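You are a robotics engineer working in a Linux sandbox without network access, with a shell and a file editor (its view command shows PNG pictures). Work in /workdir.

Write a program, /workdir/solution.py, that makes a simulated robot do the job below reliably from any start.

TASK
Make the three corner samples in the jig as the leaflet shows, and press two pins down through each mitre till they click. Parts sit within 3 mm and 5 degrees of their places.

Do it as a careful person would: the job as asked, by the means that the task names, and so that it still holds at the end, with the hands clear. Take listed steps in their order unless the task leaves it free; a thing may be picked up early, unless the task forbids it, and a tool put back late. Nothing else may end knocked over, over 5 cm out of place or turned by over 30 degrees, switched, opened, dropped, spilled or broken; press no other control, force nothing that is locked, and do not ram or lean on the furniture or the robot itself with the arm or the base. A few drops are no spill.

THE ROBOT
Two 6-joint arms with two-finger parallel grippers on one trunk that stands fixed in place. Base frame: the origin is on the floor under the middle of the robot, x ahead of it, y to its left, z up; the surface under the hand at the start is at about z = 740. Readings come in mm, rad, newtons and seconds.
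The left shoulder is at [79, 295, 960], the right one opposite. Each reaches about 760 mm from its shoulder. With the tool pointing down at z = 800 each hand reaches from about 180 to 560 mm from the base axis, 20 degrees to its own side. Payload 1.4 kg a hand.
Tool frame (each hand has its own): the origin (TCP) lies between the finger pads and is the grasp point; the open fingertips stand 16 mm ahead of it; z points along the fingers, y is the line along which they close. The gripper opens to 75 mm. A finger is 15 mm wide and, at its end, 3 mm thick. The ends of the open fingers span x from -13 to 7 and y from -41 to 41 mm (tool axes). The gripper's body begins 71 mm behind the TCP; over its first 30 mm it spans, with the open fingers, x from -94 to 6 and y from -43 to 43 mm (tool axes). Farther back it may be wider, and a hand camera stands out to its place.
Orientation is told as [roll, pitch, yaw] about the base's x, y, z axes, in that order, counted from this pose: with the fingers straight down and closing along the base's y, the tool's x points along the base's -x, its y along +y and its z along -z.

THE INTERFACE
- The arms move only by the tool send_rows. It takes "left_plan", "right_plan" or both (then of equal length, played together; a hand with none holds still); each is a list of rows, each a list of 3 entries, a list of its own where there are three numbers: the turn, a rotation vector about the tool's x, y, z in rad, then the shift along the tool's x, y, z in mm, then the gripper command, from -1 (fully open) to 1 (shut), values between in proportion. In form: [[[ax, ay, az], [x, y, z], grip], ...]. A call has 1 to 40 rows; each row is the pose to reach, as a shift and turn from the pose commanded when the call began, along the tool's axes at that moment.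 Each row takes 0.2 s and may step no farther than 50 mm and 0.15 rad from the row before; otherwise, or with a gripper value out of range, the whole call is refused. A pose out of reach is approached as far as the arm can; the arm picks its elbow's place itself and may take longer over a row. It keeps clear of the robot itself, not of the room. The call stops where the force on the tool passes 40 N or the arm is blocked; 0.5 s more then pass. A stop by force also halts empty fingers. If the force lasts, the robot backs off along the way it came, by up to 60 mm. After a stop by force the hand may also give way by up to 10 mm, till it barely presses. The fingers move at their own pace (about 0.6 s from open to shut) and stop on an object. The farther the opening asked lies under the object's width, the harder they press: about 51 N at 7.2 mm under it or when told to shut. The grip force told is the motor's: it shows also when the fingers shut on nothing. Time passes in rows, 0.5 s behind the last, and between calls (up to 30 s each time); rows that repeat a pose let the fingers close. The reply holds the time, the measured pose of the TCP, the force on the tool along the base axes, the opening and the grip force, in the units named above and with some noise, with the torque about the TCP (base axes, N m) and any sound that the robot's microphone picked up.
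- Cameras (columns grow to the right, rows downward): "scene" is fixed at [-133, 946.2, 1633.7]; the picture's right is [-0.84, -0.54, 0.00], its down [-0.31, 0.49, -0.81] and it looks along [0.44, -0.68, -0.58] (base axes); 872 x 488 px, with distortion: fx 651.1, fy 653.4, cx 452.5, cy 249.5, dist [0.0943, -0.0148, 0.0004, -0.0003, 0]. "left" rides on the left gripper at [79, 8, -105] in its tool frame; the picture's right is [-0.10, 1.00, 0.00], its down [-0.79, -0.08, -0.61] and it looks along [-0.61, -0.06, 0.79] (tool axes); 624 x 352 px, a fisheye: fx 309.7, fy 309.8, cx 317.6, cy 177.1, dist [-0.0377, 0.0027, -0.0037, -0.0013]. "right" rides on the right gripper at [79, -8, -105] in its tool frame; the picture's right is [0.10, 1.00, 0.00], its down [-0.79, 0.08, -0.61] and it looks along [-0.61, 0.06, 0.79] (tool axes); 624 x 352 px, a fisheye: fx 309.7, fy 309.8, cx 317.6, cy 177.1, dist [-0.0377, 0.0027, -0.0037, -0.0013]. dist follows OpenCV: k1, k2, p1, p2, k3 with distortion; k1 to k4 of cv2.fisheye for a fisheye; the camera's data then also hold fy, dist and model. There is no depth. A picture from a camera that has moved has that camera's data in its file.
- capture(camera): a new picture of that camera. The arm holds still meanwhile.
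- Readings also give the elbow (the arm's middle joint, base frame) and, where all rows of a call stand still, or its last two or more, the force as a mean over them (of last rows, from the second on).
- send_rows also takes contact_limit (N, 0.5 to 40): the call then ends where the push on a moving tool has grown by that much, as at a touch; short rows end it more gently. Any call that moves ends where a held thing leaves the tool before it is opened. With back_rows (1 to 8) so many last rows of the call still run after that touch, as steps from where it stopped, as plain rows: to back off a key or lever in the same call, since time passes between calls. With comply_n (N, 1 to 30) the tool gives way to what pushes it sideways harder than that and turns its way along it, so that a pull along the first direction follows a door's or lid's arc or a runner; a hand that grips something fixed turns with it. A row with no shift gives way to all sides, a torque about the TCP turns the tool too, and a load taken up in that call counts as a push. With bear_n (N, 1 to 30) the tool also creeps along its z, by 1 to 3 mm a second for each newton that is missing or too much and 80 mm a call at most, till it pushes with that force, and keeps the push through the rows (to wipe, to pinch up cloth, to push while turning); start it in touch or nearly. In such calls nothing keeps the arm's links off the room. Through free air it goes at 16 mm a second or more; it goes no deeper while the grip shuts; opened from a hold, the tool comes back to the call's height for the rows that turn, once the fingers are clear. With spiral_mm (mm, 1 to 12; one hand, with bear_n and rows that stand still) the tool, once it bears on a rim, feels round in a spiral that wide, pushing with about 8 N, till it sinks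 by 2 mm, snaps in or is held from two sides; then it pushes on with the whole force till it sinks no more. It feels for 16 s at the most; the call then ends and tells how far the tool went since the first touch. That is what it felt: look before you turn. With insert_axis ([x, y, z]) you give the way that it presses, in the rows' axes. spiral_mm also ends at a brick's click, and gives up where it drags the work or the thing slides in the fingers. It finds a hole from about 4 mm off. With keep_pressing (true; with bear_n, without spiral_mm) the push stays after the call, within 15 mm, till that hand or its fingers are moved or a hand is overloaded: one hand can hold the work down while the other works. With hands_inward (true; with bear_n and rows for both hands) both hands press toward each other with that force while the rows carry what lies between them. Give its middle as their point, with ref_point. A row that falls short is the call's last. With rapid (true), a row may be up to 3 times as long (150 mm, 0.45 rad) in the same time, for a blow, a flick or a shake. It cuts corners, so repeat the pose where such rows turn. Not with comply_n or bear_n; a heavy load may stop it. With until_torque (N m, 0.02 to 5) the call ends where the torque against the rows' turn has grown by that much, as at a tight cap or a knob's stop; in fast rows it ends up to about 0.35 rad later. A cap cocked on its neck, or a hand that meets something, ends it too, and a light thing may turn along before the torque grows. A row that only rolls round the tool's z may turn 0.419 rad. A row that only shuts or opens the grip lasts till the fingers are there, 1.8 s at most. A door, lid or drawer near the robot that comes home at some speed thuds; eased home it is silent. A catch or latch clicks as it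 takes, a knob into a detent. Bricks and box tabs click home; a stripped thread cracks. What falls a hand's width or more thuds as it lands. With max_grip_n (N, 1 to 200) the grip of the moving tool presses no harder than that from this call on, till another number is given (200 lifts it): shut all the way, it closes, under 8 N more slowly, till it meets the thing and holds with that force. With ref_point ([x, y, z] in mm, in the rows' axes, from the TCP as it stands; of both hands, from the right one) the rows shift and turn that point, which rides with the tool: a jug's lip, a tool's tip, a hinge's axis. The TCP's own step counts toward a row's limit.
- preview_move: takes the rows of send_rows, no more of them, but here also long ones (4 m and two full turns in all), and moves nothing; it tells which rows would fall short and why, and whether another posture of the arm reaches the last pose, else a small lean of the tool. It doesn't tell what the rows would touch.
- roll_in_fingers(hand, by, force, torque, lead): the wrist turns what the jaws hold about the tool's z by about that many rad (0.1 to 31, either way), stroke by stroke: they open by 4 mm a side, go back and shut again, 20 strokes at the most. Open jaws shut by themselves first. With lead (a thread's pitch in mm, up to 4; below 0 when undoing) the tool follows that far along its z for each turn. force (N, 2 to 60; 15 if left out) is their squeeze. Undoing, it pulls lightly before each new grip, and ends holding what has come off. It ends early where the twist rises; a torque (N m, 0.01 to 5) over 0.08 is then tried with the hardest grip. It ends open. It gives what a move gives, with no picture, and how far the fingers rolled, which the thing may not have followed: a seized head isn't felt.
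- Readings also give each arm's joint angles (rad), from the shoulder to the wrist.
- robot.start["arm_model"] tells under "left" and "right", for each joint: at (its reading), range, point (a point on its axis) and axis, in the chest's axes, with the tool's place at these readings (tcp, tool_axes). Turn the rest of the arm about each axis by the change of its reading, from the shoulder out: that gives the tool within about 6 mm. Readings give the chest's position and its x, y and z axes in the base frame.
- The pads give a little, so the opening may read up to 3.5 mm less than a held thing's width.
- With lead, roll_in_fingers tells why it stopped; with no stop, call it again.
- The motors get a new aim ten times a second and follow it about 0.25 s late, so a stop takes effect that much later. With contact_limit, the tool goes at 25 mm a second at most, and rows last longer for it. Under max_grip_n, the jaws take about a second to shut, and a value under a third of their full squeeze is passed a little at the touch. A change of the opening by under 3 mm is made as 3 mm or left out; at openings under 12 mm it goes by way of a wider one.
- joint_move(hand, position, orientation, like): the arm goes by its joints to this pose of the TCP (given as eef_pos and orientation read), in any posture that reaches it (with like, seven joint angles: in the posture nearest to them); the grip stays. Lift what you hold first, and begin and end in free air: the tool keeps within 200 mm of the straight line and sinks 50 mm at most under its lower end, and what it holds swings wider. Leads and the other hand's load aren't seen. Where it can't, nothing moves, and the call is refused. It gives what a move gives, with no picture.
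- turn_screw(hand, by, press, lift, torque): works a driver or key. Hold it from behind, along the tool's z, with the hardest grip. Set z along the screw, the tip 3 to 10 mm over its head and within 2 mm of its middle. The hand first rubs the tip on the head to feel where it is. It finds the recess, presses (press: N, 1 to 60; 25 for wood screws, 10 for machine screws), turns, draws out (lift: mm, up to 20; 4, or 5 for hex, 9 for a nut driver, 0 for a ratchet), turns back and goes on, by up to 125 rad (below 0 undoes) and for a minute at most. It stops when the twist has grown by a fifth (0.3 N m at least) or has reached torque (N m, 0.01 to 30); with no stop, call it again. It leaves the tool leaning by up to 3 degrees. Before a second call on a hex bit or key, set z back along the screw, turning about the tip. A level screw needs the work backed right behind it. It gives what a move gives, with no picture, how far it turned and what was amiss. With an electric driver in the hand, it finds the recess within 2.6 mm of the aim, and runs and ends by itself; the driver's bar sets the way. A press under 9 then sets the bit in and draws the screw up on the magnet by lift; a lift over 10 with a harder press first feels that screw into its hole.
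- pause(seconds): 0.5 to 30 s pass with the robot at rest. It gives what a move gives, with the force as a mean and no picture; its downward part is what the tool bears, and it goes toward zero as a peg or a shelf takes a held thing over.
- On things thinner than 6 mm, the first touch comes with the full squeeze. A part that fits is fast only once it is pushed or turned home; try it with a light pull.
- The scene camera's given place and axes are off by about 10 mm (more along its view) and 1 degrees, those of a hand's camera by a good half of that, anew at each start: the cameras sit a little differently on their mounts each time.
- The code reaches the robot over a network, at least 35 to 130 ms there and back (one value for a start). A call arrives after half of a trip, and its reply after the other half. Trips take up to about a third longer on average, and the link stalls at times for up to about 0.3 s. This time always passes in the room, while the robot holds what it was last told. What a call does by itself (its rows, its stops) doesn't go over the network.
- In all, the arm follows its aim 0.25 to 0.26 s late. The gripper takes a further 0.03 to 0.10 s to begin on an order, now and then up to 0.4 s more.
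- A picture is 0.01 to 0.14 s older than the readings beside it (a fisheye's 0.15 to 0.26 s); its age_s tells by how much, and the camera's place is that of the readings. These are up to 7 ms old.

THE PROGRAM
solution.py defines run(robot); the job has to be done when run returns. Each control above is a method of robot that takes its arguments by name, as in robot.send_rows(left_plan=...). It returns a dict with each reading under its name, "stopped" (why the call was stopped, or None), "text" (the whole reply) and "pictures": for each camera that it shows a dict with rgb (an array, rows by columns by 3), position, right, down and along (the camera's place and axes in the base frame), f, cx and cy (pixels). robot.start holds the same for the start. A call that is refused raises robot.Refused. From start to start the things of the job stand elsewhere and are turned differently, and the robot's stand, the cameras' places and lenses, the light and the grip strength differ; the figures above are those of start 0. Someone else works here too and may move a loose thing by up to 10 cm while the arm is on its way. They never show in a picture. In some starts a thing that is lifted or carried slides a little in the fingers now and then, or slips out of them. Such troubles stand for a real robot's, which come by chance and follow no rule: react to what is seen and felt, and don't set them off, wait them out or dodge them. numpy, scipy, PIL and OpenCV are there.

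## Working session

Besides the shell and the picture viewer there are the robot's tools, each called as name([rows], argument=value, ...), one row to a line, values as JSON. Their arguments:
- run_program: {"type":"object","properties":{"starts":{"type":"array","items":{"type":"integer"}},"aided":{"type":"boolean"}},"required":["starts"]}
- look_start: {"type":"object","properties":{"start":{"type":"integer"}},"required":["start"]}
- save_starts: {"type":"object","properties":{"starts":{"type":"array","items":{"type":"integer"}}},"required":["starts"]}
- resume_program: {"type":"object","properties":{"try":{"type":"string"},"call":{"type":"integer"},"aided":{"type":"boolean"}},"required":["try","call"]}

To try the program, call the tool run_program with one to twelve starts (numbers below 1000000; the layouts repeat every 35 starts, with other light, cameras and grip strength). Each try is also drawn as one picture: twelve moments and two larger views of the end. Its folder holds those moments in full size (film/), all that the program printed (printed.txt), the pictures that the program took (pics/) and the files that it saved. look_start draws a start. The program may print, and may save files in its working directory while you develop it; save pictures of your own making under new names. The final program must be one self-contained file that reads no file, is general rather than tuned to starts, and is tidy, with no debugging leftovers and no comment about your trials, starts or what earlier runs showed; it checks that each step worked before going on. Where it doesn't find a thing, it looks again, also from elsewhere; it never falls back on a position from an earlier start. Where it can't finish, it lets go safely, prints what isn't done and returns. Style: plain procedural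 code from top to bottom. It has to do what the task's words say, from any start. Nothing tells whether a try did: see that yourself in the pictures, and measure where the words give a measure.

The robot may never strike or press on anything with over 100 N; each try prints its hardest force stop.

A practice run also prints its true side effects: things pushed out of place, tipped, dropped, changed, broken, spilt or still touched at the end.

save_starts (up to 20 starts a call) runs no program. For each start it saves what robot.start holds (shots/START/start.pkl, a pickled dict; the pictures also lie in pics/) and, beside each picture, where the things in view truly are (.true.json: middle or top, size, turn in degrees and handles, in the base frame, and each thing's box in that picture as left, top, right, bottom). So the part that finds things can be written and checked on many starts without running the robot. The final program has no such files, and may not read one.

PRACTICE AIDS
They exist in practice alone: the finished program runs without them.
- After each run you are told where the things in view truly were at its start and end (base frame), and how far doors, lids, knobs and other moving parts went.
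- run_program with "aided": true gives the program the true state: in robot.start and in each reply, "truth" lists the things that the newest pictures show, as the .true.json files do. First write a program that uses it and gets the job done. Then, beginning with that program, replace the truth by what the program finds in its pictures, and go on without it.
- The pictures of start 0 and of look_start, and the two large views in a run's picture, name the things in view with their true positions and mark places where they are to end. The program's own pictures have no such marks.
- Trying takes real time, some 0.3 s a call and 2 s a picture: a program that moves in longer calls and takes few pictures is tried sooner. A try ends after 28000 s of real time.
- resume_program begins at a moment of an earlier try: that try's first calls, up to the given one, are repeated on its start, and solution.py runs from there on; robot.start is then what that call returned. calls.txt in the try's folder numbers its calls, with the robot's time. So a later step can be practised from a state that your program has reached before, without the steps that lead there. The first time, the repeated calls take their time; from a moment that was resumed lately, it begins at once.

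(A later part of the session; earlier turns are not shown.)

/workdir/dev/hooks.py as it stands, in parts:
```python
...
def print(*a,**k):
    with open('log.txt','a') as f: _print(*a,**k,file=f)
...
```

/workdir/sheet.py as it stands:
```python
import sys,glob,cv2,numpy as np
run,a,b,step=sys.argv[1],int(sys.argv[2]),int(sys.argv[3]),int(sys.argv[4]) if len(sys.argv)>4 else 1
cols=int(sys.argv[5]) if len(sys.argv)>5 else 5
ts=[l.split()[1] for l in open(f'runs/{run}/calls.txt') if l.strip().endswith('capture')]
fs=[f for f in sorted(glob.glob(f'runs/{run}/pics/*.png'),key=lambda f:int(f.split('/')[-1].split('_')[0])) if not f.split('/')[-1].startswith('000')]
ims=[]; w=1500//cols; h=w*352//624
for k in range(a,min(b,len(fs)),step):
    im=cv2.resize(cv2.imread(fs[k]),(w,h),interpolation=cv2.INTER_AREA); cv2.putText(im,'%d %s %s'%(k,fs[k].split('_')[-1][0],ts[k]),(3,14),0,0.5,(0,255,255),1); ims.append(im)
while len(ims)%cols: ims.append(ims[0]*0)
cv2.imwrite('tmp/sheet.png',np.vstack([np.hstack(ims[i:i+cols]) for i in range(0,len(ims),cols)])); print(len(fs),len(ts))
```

View /workdir/runs/057_start3029/film.png

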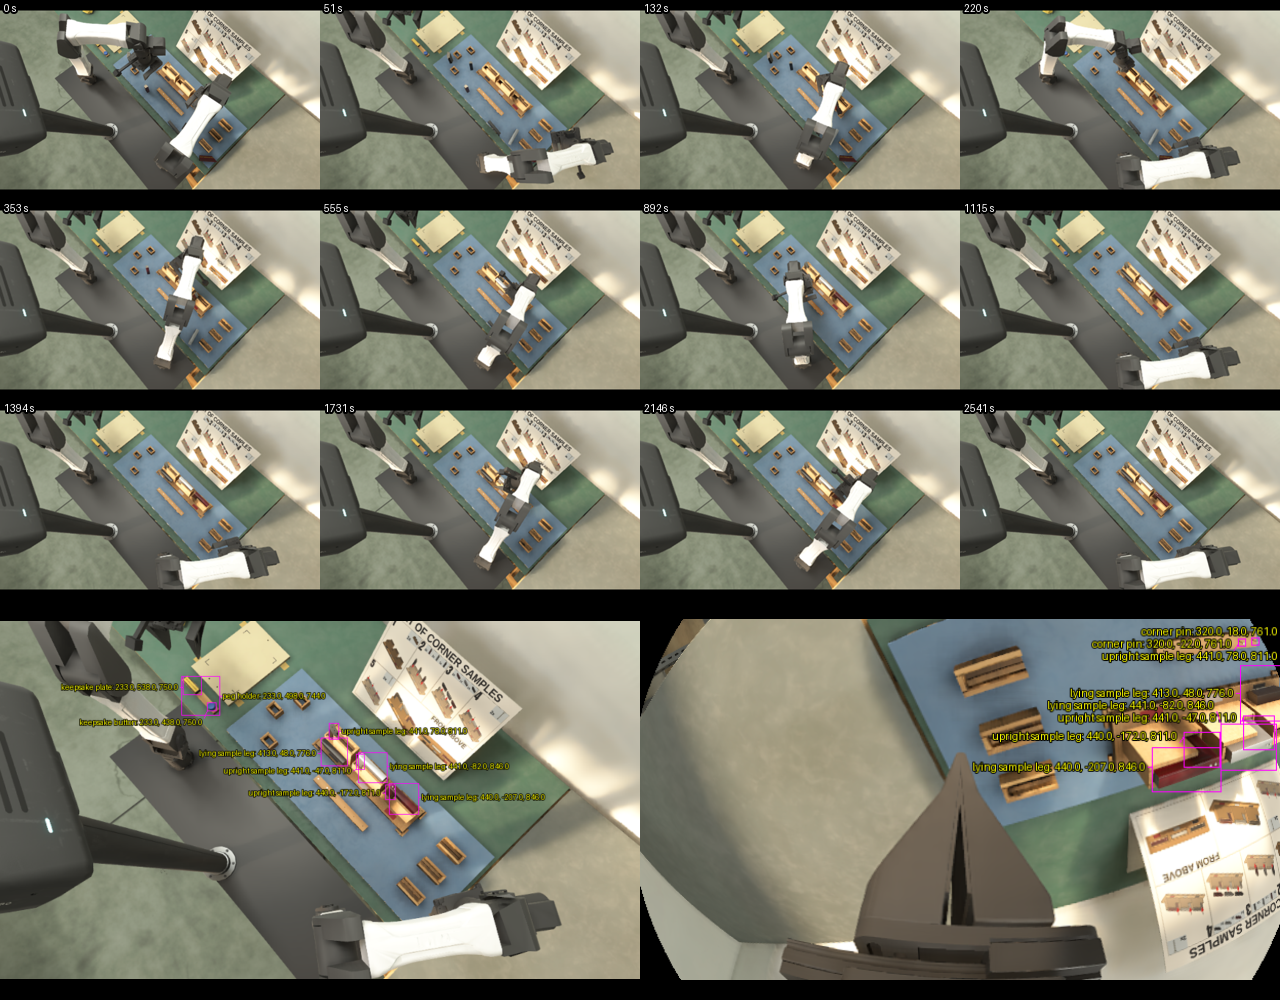

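```bash
cd /workdir && cat src/g_legs.py
```

```text
# ---------------------------------------------------------------- handling the legs

def fit_leg(leg, T, pictures, spread, reaches):
    """Refines a leg's pose T in located pictures; spread is its doubt along and about the board's axes."""
    others = [item for item in world_items() if item[0] is not leg['body']]
    backdrops = [seen_from(picture['pose'], others) + picture['own'] for picture in pictures]
    axes = np.kron(np.eye(2), T[:3, :3])

    def views(X):
        return [(picture, seen_from(picture['pose'], [(leg['body'], X)]) + backdrop, (0,))
                for picture, backdrop in zip(pictures, backdrops)]

    return refine(T, views, axes.T @ firmness(*spread) @ axes, reaches)


def fit_grasp(hand, picture, grasp):
    """Refines the held leg's pose in the tool's frame."""
    arm = S[hand]
    backdrop = seen_from(picture['pose'], world_items()) + seen_from(arm['mount'], hand_items(EYE, arm['gap']))
    axes = np.kron(np.eye(2), grasp[:3, :3])

    def views(X):
        return [(picture, seen_from(arm['mount'], [(arm['holds']['body'], X)]) + backdrop, (0,))]

    return refine(grasp, views, axes.T @ firmness(2, 0.4, 2, 0.01, 0.04, 0.01) @ axes, (10, 5, 3))


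def still_held(hand, strained=False):
    """Tells whether the leg is still in the fingers, and measures how it sits there: it may have slid."""
    arm = S[hand]
    if arm['gap'] < 10:
        note('  LOST', arm['gap'], extra())
        arm['holds']['last seen'], arm['holds'] = tool_now(hand)[:3, 3], None
        return False
    picture = look(hand, strained)
    fit = fit_grasp(hand, picture, arm['grasp'])
    if fit['score'] < 0.85 * arm['grasp score'] or norm(offset(fit['pose'], arm['grasp']) / np.repeat([2.5, 0.05], 3)) > 1:
        slid = [fit_grasp(hand, picture, shift((x, 0, z)) @ turned_about(PAD, (0, turn, 0)) @ arm['grasp'])
                for x, z, turn in grid([-8, 0, 8], [-4, 5], [-0.2, 0, 0.2])]
        note('  slid?', '%.2f' % fit['score'], '%.2f' % max(other['score'] for other in slid))
        fit = max([fit] + slid, key=lambda other: other['score'] + 0.06 * (other is fit))
    note('  grasp', DEV['n'], '%.2f %d' % (fit['score'], fit['due']), mm(offset(fit['pose'], arm['grasp'])))
    if fit['score'] > 0.2:
        arm['grasp'], arm['grasp score'] = fit['pose'], fit['score']
    return True


def between_pads(grasp, aside):
    """A leg's pose in the tool's frame, once the pads have squared it and centred what lies so far aside of its middle."""
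    k = np.abs(grasp[1, :3]).argmax()
    grasp = turned_about(PAD, np.cross(grasp[:3, k] * np.sign(grasp[1, k]), (0, 1, 0))) @ grasp
    return shift((0, -grasp[1, 3] - aside * grasp[1, k], 0)) @ grasp


def back_off(hand):
    T = tool_now(hand)
    return slide_to(hand, T @ BACK_OFF) or slide_to(hand, T @ shift((0, 0, -25)))


def pick(leg, move, fresh):
    """Grips a leg and lifts it. If it isn't there, its pose is forgotten; a fresh pose outweighs a poor close view."""
    hand, arm = move['hand'], S[move['hand']]
    arm['opening'], leg['last seen'] = move['width'] + move['from']['spread'], leg['pose'][:3, 3]
    T = tools_at(move['from'], move['grasp'])
    move_to(hand, T @ BACK_OFF)
    for _ in range(2):
        fit = fit_leg(leg, leg['pose'], [look(hand)], (3, 3, 0.3, 0.01, 0.01, 0.08), (12, 6, 3))
        note('  leg', DEV['n'], '%.2f %d' % (fit['score'], fit['due']), mm(offset(fit['pose'], leg['pose'])))
        if fit['score'] > 0.27:
            leg['pose'] = fit['pose']
        elif fit['score'] < 0.17 and not fresh:
            slide_to(hand, T @ BACK_OFF)
            leg['pose'] = None
            return False
        T = tools_at(dict(move['from'], pose=leg['pose']), move['grasp'])
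        slide_to(hand, T @ shift((0, 0, -14)))
    slide_to(hand, T)
    settle(hand, T, PAD, (1.5, 1.2, 0.03), 6)
    grasp, leg['pose'] = inv(tool_now(hand)) @ leg['pose'], None
    set_gap(hand, 0.0)
    note('  gap', arm['gap'], mm(offset(tool_now(hand), T)))
    beside_lip = move['width'] > 20 and abs(arm['gap'] - 22.8) < 2
    if abs(arm['gap'] - move['width'] + 1) > 3.5 and not beside_lip:
        S['failed'].append(T)
        set_gap(hand, move['width'] + move['from']['spread'])
        back_off(hand)
        return False
    arm.update({'holds': leg, 'grasp': between_pads(grasp, 3 * beside_lip), 'grasp score': 0.4, 'width': move['width']})
    slide_to(hand, shift(move['from']['way'][0]) @ T)
    return still_held(hand)


def carry_to(hand, T):
    return slide_to(hand, T @ inv(S[hand]['grasp']))


def held_pose(hand):
    return tool_now(hand) @ S[hand]['grasp']


def leading(hand, point, force):
    """How far the joints' aims have to lead for a point of the tool to push with that force."""
    return board_jacobian(hand, point)[:3].T @ force / STIFFNESS * 1.13e-3


def shake(hand, point, miss, force):
    """Presses a point of the tool down lightly and urges it to all sides with a force, most of all against its miss."""
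    arm = S[hand]
    sink = np.linalg.solve(board_jacobian(hand, point), [0, 0, -1, 0, 0, 0]) * [0, 1, 1, 0, 0, 0]
    middle = arm['q'] + leading(hand, point, np.r_[np.clip(-0.35 * miss[:2], -1.2, 1.2), -1.5])
    middle += friction_lead(hand, np.sign(sink) * (np.abs(sink) > 0.0007))
    circle = [middle + leading(hand, point, [-force * np.cos(a), force * np.sin(a), 0]) for a in np.arange(9) * np.pi / 4]
    send(hand, [middle] + circle + [middle])


def hover(hand, T, point, within):
    """Brings the held leg to T, with most care for one point of it."""
    carry_to(hand, T)
    settle(hand, T @ inv(S[hand]['grasp']), apply(S[hand]['grasp'], point), (within, 1.5, 0.015), 8)


def enter_pocket(hand, place, aside):
    """Leads the held upright's foot into its pocket. Tells whether it will slide home when it is let go."""
    home, foot = seat(S[hand]['holds']), (0, 0, -50)
    hover(hand, shift((aside - 0.5, 0.5, 49)) @ home, foot, 0.8)
    carry_to(hand, shift((aside - 0.5, 0, 36)) @ home)
    for force in (1.5, 1.5, 2.5, 2.5, 0):
        miss = apply(held_pose(hand), foot) - apply(home, foot)
        note('  foot', miss, S[hand]['force'], legtruth(hand))
        if miss[2] < 39.3:
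            carry_to(hand, place['pose'])
            break
        if force:
            shake(hand, apply(S[hand]['grasp'], foot), miss - (aside, 0, 0), force)
    grasp = S[hand]['grasp']
    if S[hand]['gap'] > 10 and still_held(hand, True) and norm(offset(S[hand]['grasp'], grasp) / np.repeat([5, 0.09], 3)) > 1:
        return False
    return miss[2] < 39.3 or miss[2] < 43.2 and norm(miss[:2]) < 4


def enter_channel(hand, place, aside):
    """Lowers the held lying leg into its channel, or onto the near edge of it. Tells whether it got there."""
    foot, goal = (0, 0, -9), shift((aside / 2, 0, 0)) @ place['pose']
    lift = goal[2, 3] - seat(S[hand]['holds'])[2, 3]
    hover(hand, shift((0, 1, max(14 - lift, 4.5))) @ goal, foot, 0.6)
    note('  above', mm(offset(held_pose(hand), goal)))
    carry_to(hand, shift((0, 0.5, -1.5)) @ goal)
    for force in (1.5, 1.5, 0):
        miss = apply(held_pose(hand), foot) - apply(goal, foot)
        note('  down', 'tilt %.0f lift %.1f' % (np.degrees(place['tilt']), lift), miss, S[hand]['force'], legtruth(hand))
        if miss[2] < 2 and miss[0] < 2:
            return True
        if force:
            shake(hand, apply(S[hand]['grasp'], foot), miss, force)
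    return miss[2] + lift < 11 and abs(miss[0]) < 4


def tip_in(hand):
    """Barely frees a lying leg that leans in its channel, and strokes its top upright with the nearer finger's tip."""
    arm = S[hand]
    set_gap(hand, arm['width'] + 3.7)
    note('  free', arm['gap'], legtruth(hand))
    T, elbow = tool_now(hand), min(arm['q'][2], 0.9)
    tip = np.array([0.3 - 6.2 * np.sign(T[2, 0]), -np.sign(T[0, 1]) * arm['gap'] / 2, 16])
    for x, z in ((-9.3, 112.5), (-8.5, 120)):
        goal = apply(S['jig'], (JIG_X + x, apply(T, tip)[1], z))
        tools = [pose(rot_y(-more) @ T[:3, :3], goal) @ shift(-tip) for more in np.arange(0, 0.2, 0.015)]
        tool = next((tool for tool in tools if joints_toward(hand, tool)[2] > elbow), tools[-1])
        follow(hand, between(hand, arm['q'], joints_toward(hand, tool), 2.5))
        note('  tip', apply(T, tip) - (JIG_X, 0, 0), apply(tool_now(hand), tip) - (JIG_X, 0, 0), legtruth(hand))


def seat_guesses(leg):
    """Poses in which a leg may be left in its seat or stuck above it."""
    if leg['kind'] == 'upright':
        stuck = [seat(leg) @ turned_about((0, 0, -50), (0, tilt, 0)) for tilt in (-0.17, 0.17)]
        return [shift(lift * UP) @ seat(leg) for lift in range(0, 43, 7)] + [shift(38 * UP) @ T for T in stuck]
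    return [seat(leg) @ pose(rot_y(-tilt), (x, 0, lift))
            for tilt, x, lift in ((0, 0, 0), (0.24, -1.5, 6), (0.42, -2, 5.3), (0.66, -1, 4), (-0.25, 0.4, 1.7), (0, 0, 6))]


def check_seat(leg, pictures):
    """Looks, from more sides while that is unclear, whether the leg is all the way down in its seat, or stuck above it."""
    guesses, leg['pose'] = seat_guesses(leg), seat(leg)
    for _ in range(3):
        look_for(apply(leg['pose'], LEG_SPOTS[::20] @ LIKE_UPRIGHT[leg['kind']][:3, :3]) * (1, 1, 0) + SAMPLE_TOP * UP, 170, pictures)
        fits = [fit_leg(leg, guess, pictures, (0.3, 0.5, 0.6, 0.008, 0.015, 0.008), (5, 3)) for guess in guesses]
        home = [norm(offset(fit['pose'], guesses[0]) / [2.5, 2.5, 2.2, 0.05, 0.09, 0.05]) < 1 for fit in fits]
        yes, no = [max([fit['score'] for fit, there in zip(fits, home) if there == side], default=0) for side in (True, False)]
        note('  sits', DEV['n'], np.array([fit['score'] for fit in fits]), np.array(home) * 1, mm(offset(fits[0]['pose'], guesses[0])), legtruth(None, leg))
        if max(yes, no) > 0.3 and not -0.15 < yes - no < 0.07:
            break
    leg['seated'] = yes > max(no - 0.03, 0.22)
    leg['pose'] = guesses[0] if leg['seated'] else max(fits, key=lambda fit: fit['score'])['pose'] if no > 0.27 else None


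def put(hand, wanted):
    """Sets the held leg down at a place or, where that cannot be done, at a resting place."""
    arm, leg, place = S[hand], S[hand]['holds'], wanted
    for attempt, aside in enumerate((0, 0, -2.5, 2.5, 0, 0)):
        place = destination(hand, place if attempt < 4 else None)
        if place is None:
            break
        for k, step in enumerate(place['way'][::-1]):
            (slide_to if k else move_to)(hand, shift(step) @ place['pose'] @ inv(arm['grasp']))
            if not still_held(hand):
                return
        if destination(hand, place) is not place:
            continue
        if 'seat' in place:
            reached = (enter_pocket if leg['kind'] == 'upright' else enter_channel)(hand, place, aside)
        else:
            hover(hand, shift(12 * UP) @ place['pose'], (0, 0, -45 * (leg['kind'] == 'upright')), 3)
            carry_to(hand, shift(-1.5 * UP) @ place['pose'])
            reached = held_pose(hand)[2, 3] < place['pose'][2, 3] + 5
        if reached:
            break
        S['failed'].append(tool_now(hand))
        ease(hand)
        carry_to(hand, shift(12 * UP) @ held_pose(hand))
    ease(hand)
    leg['pose'] = held_pose(hand)
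    leg['last seen'], arm['holds'] = leg['pose'][:3, 3], None
    if place and 'tilt' in place and leg['pose'][2, 3] > seat(leg)[2, 3] + 2.5:
        note('  lean', legtruth(hand, leg))
        tip_in(hand)
    set_gap(hand, arm['width'] + (place['spread'] if place else 14))
    note('  open', legtruth(hand, leg))
    back_off(hand)
    if place and 'seat' in place:
        check_seat(leg, [look(hand)])
    else:
        fit = fit_leg(leg, at_rest(leg['pose'], 6), [look(hand)], (3, 3, 0.5, 0.03, 0.03, 0.05), (12, 6, 3))
        note('  rests', DEV['n'], '%.2f %d' % (fit['score'], fit['due']), mm(offset(fit['pose'], leg['pose'])))
        leg['pose'] = at_rest(fit['pose']) if fit['score'] > 0.24 and 'seat' not in wanted else None


def seat_leg(leg):
    """Brings a leg to its seat, by as many moves as that takes."""
    for _ in range(8):
        fresh = leg['pose'] is None
        if fresh and leg['last seen'] is not None and norm((leg['last seen'] - seat(leg)[:3, 3])[:2]) < 45:
            check_seat(leg, [])
        if leg['pose'] is None:
            find_again(leg)
        move = None if leg['pose'] is None or leg['seated'] else plan_move(leg)
        note(leg['kind'], leg['colour'], 't %.0f' % S['reply']['clock'], move and describe(leg, move))
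        if move is None:
            return
        park(OTHER[move['hand']])
        if pick(leg, move, fresh):
            put(move['hand'], move['to'])
        if leg['seated']:
            return


def board_has_moved(change):
    """Takes in the board's new pose, told in its old frame. What lies on the table has stayed behind."""
    S['board'], S['leaflet'] = S['board'] @ change, inv(change) @ S['leaflet']
    for hand in HANDS:
        S[hand]['stand'] = S[hand]['stand'] @ change
    for leg in S['legs']:
        if leg['pose'] is not None and not on_board(leg['pose'][:3, 3]):
            leg['pose'] = inv(change) @ leg['pose']


def draw_board(length):
    """Takes the loose board by its pin strip and draws it so much nearer."""
    world, place = obstacles(), {'way': [(-40, 0, 0)], 'spread': 14}
    tools = [tool_pose((-59.7, y, 8.5), yaw, pitch) @ shift(-PAD)
             for y, yaw, pitch in grid([0, -40, 40], [np.pi / 2, -np.pi / 2], [-0.3, 0, 0.3, 0.5])]
    choices = [(true_cost(world, dict(place, way=[]), hand, T, 29) + posture_cost(joints_toward(hand, T)) + abs(T[1, 3]) / 40, hand, k)
               for hand in HANDS for k, T in enumerate(tools)]
    cost, hand, k = min(choices)
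    note('draw', cost, hand, tools[k][:3, 3], tools[k][:3, 2])
    if cost == np.inf:
        return
    arm, T = S[hand], tools[k]
    park(OTHER[hand])
    arm['opening'] = 43.0
    move_to(hand, T @ BACK_OFF)
    look(hand)
    slide_to(hand, T)
    settle(hand, T, PAD, (1.5, 1.2, 0.03), 6)
    set_gap(hand, 0.0)
    T, force, come = tool_now(hand), 4.0, 0.0
    while come < length and force < 30 and abs(arm['gap'] - 23.5) < 4:
        aim = joints_toward(hand, shift((-come - 3, 0, 0)) @ T) + leading(hand, PAD, (-force, 0, 0))
        if not send(hand, between(hand, arm['aim'], aim + friction_lead(hand, 0), 0.8)):
            break
        before, come = come, (apply(T, PAD) - apply(tool_now(hand), PAD))[0]
        note('  pull', force, come, mm(offset(tool_now(hand), T)), arm['force'])
        force += (1.5 if come < 7 else 0.7) * (come - before < 2) - 1.0 * (come - before > 5)
    send(hand, between(hand, arm['aim'], arm['q'] + friction_lead(hand, 0), 3))
    board_has_moved(shift((apply(tool_now(hand), PAD) - apply(T, PAD)) * (1, 1, 0)))
    set_gap(hand, 43.0)
    back_off(hand)
    rest(hand)
    for _ in range(2):
        expected = tool_now(hand)
        seen = look(hand, True)['tool']
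        change = turned_about(seen[:3, 3], offset(expected, seen)[5] * UP)
        change = shift((expected - seen)[:3, 3] * (1, 1, 0)) @ change
        note('  moved', mm(untwist(change)), S['board'][:3, 3])
        board_has_moved(change)
```

```bash
cd /workdir && python - <<'EOF'
import re
t=[l.split() for l in open('runs/057_start3029/calls.txt')]
caps=[(k,float(l[1])) for k,l in enumerate(t) if l[3]=='capture']
print(len(caps),' '.join('%d:%.0f'%(i,c[1]) for i,c in enumerate(caps) if i%6==0))
EOF
python sheet.py 057_start3029 100 160 2 6
```

```text
312 0:10 6:51 12:99 18:126 24:161 30:214 36:259 42:291 48:329 54:389 60:448 66:505 72:536 78:572 84:614 90:693 96:770 102:866 108:959 114:1034 120:1107 126:1194 132:1278 138:1354 144:1420 150:1470 156:1544 162:1644 168:1732 174:1798 180:1864 186:1938 192:2026 198:2096 204:2150 210:2226 216:2244 222:2251 228:2261 234:2279 240:2318 246:2327 252:2339 258:2365 264:2402 270:2412 276:2420 282:2442 288:2460 294:2484 300:2491 306:2510
312 312
```

View /workdir/tmp/sheet.png

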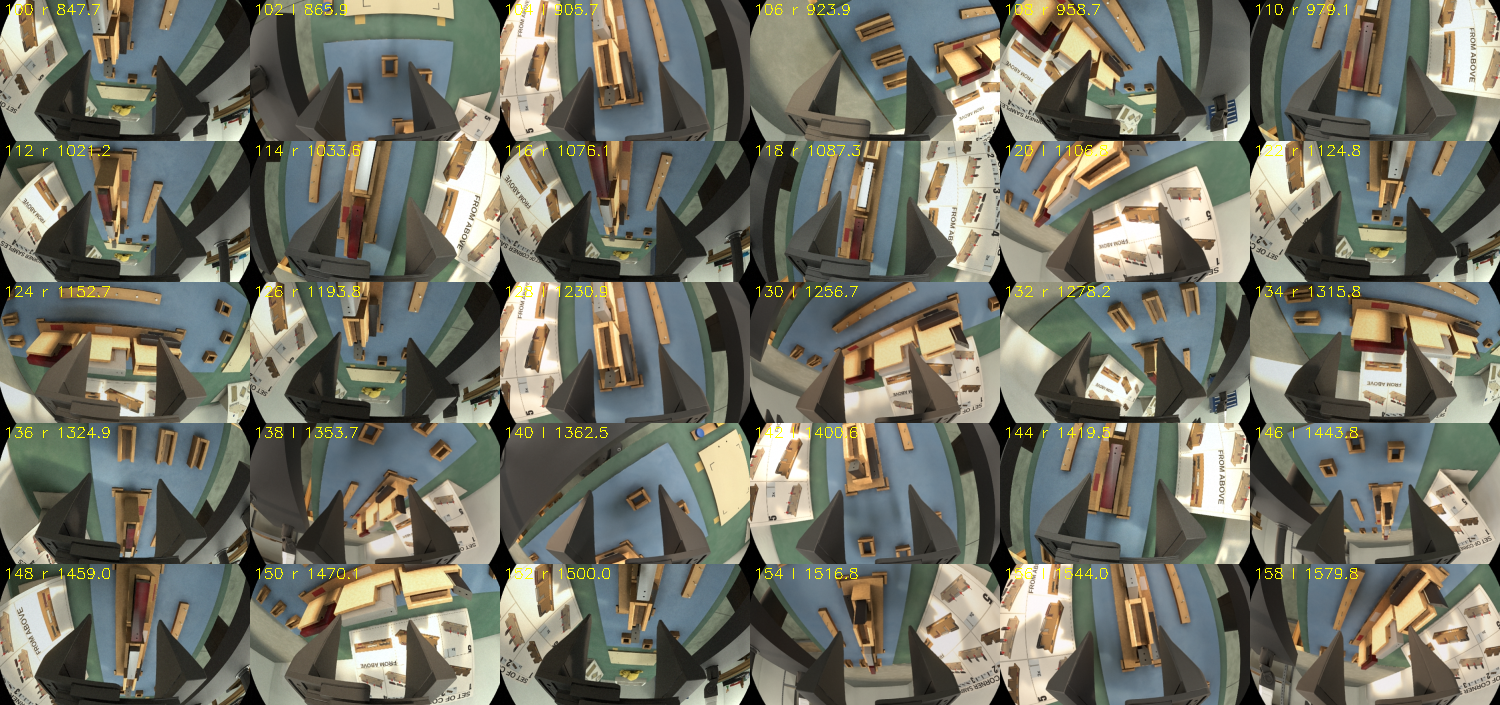

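```bash
cd /workdir && python sheet.py 057_start3029 70 94 1 4
```

```text
312 312
```

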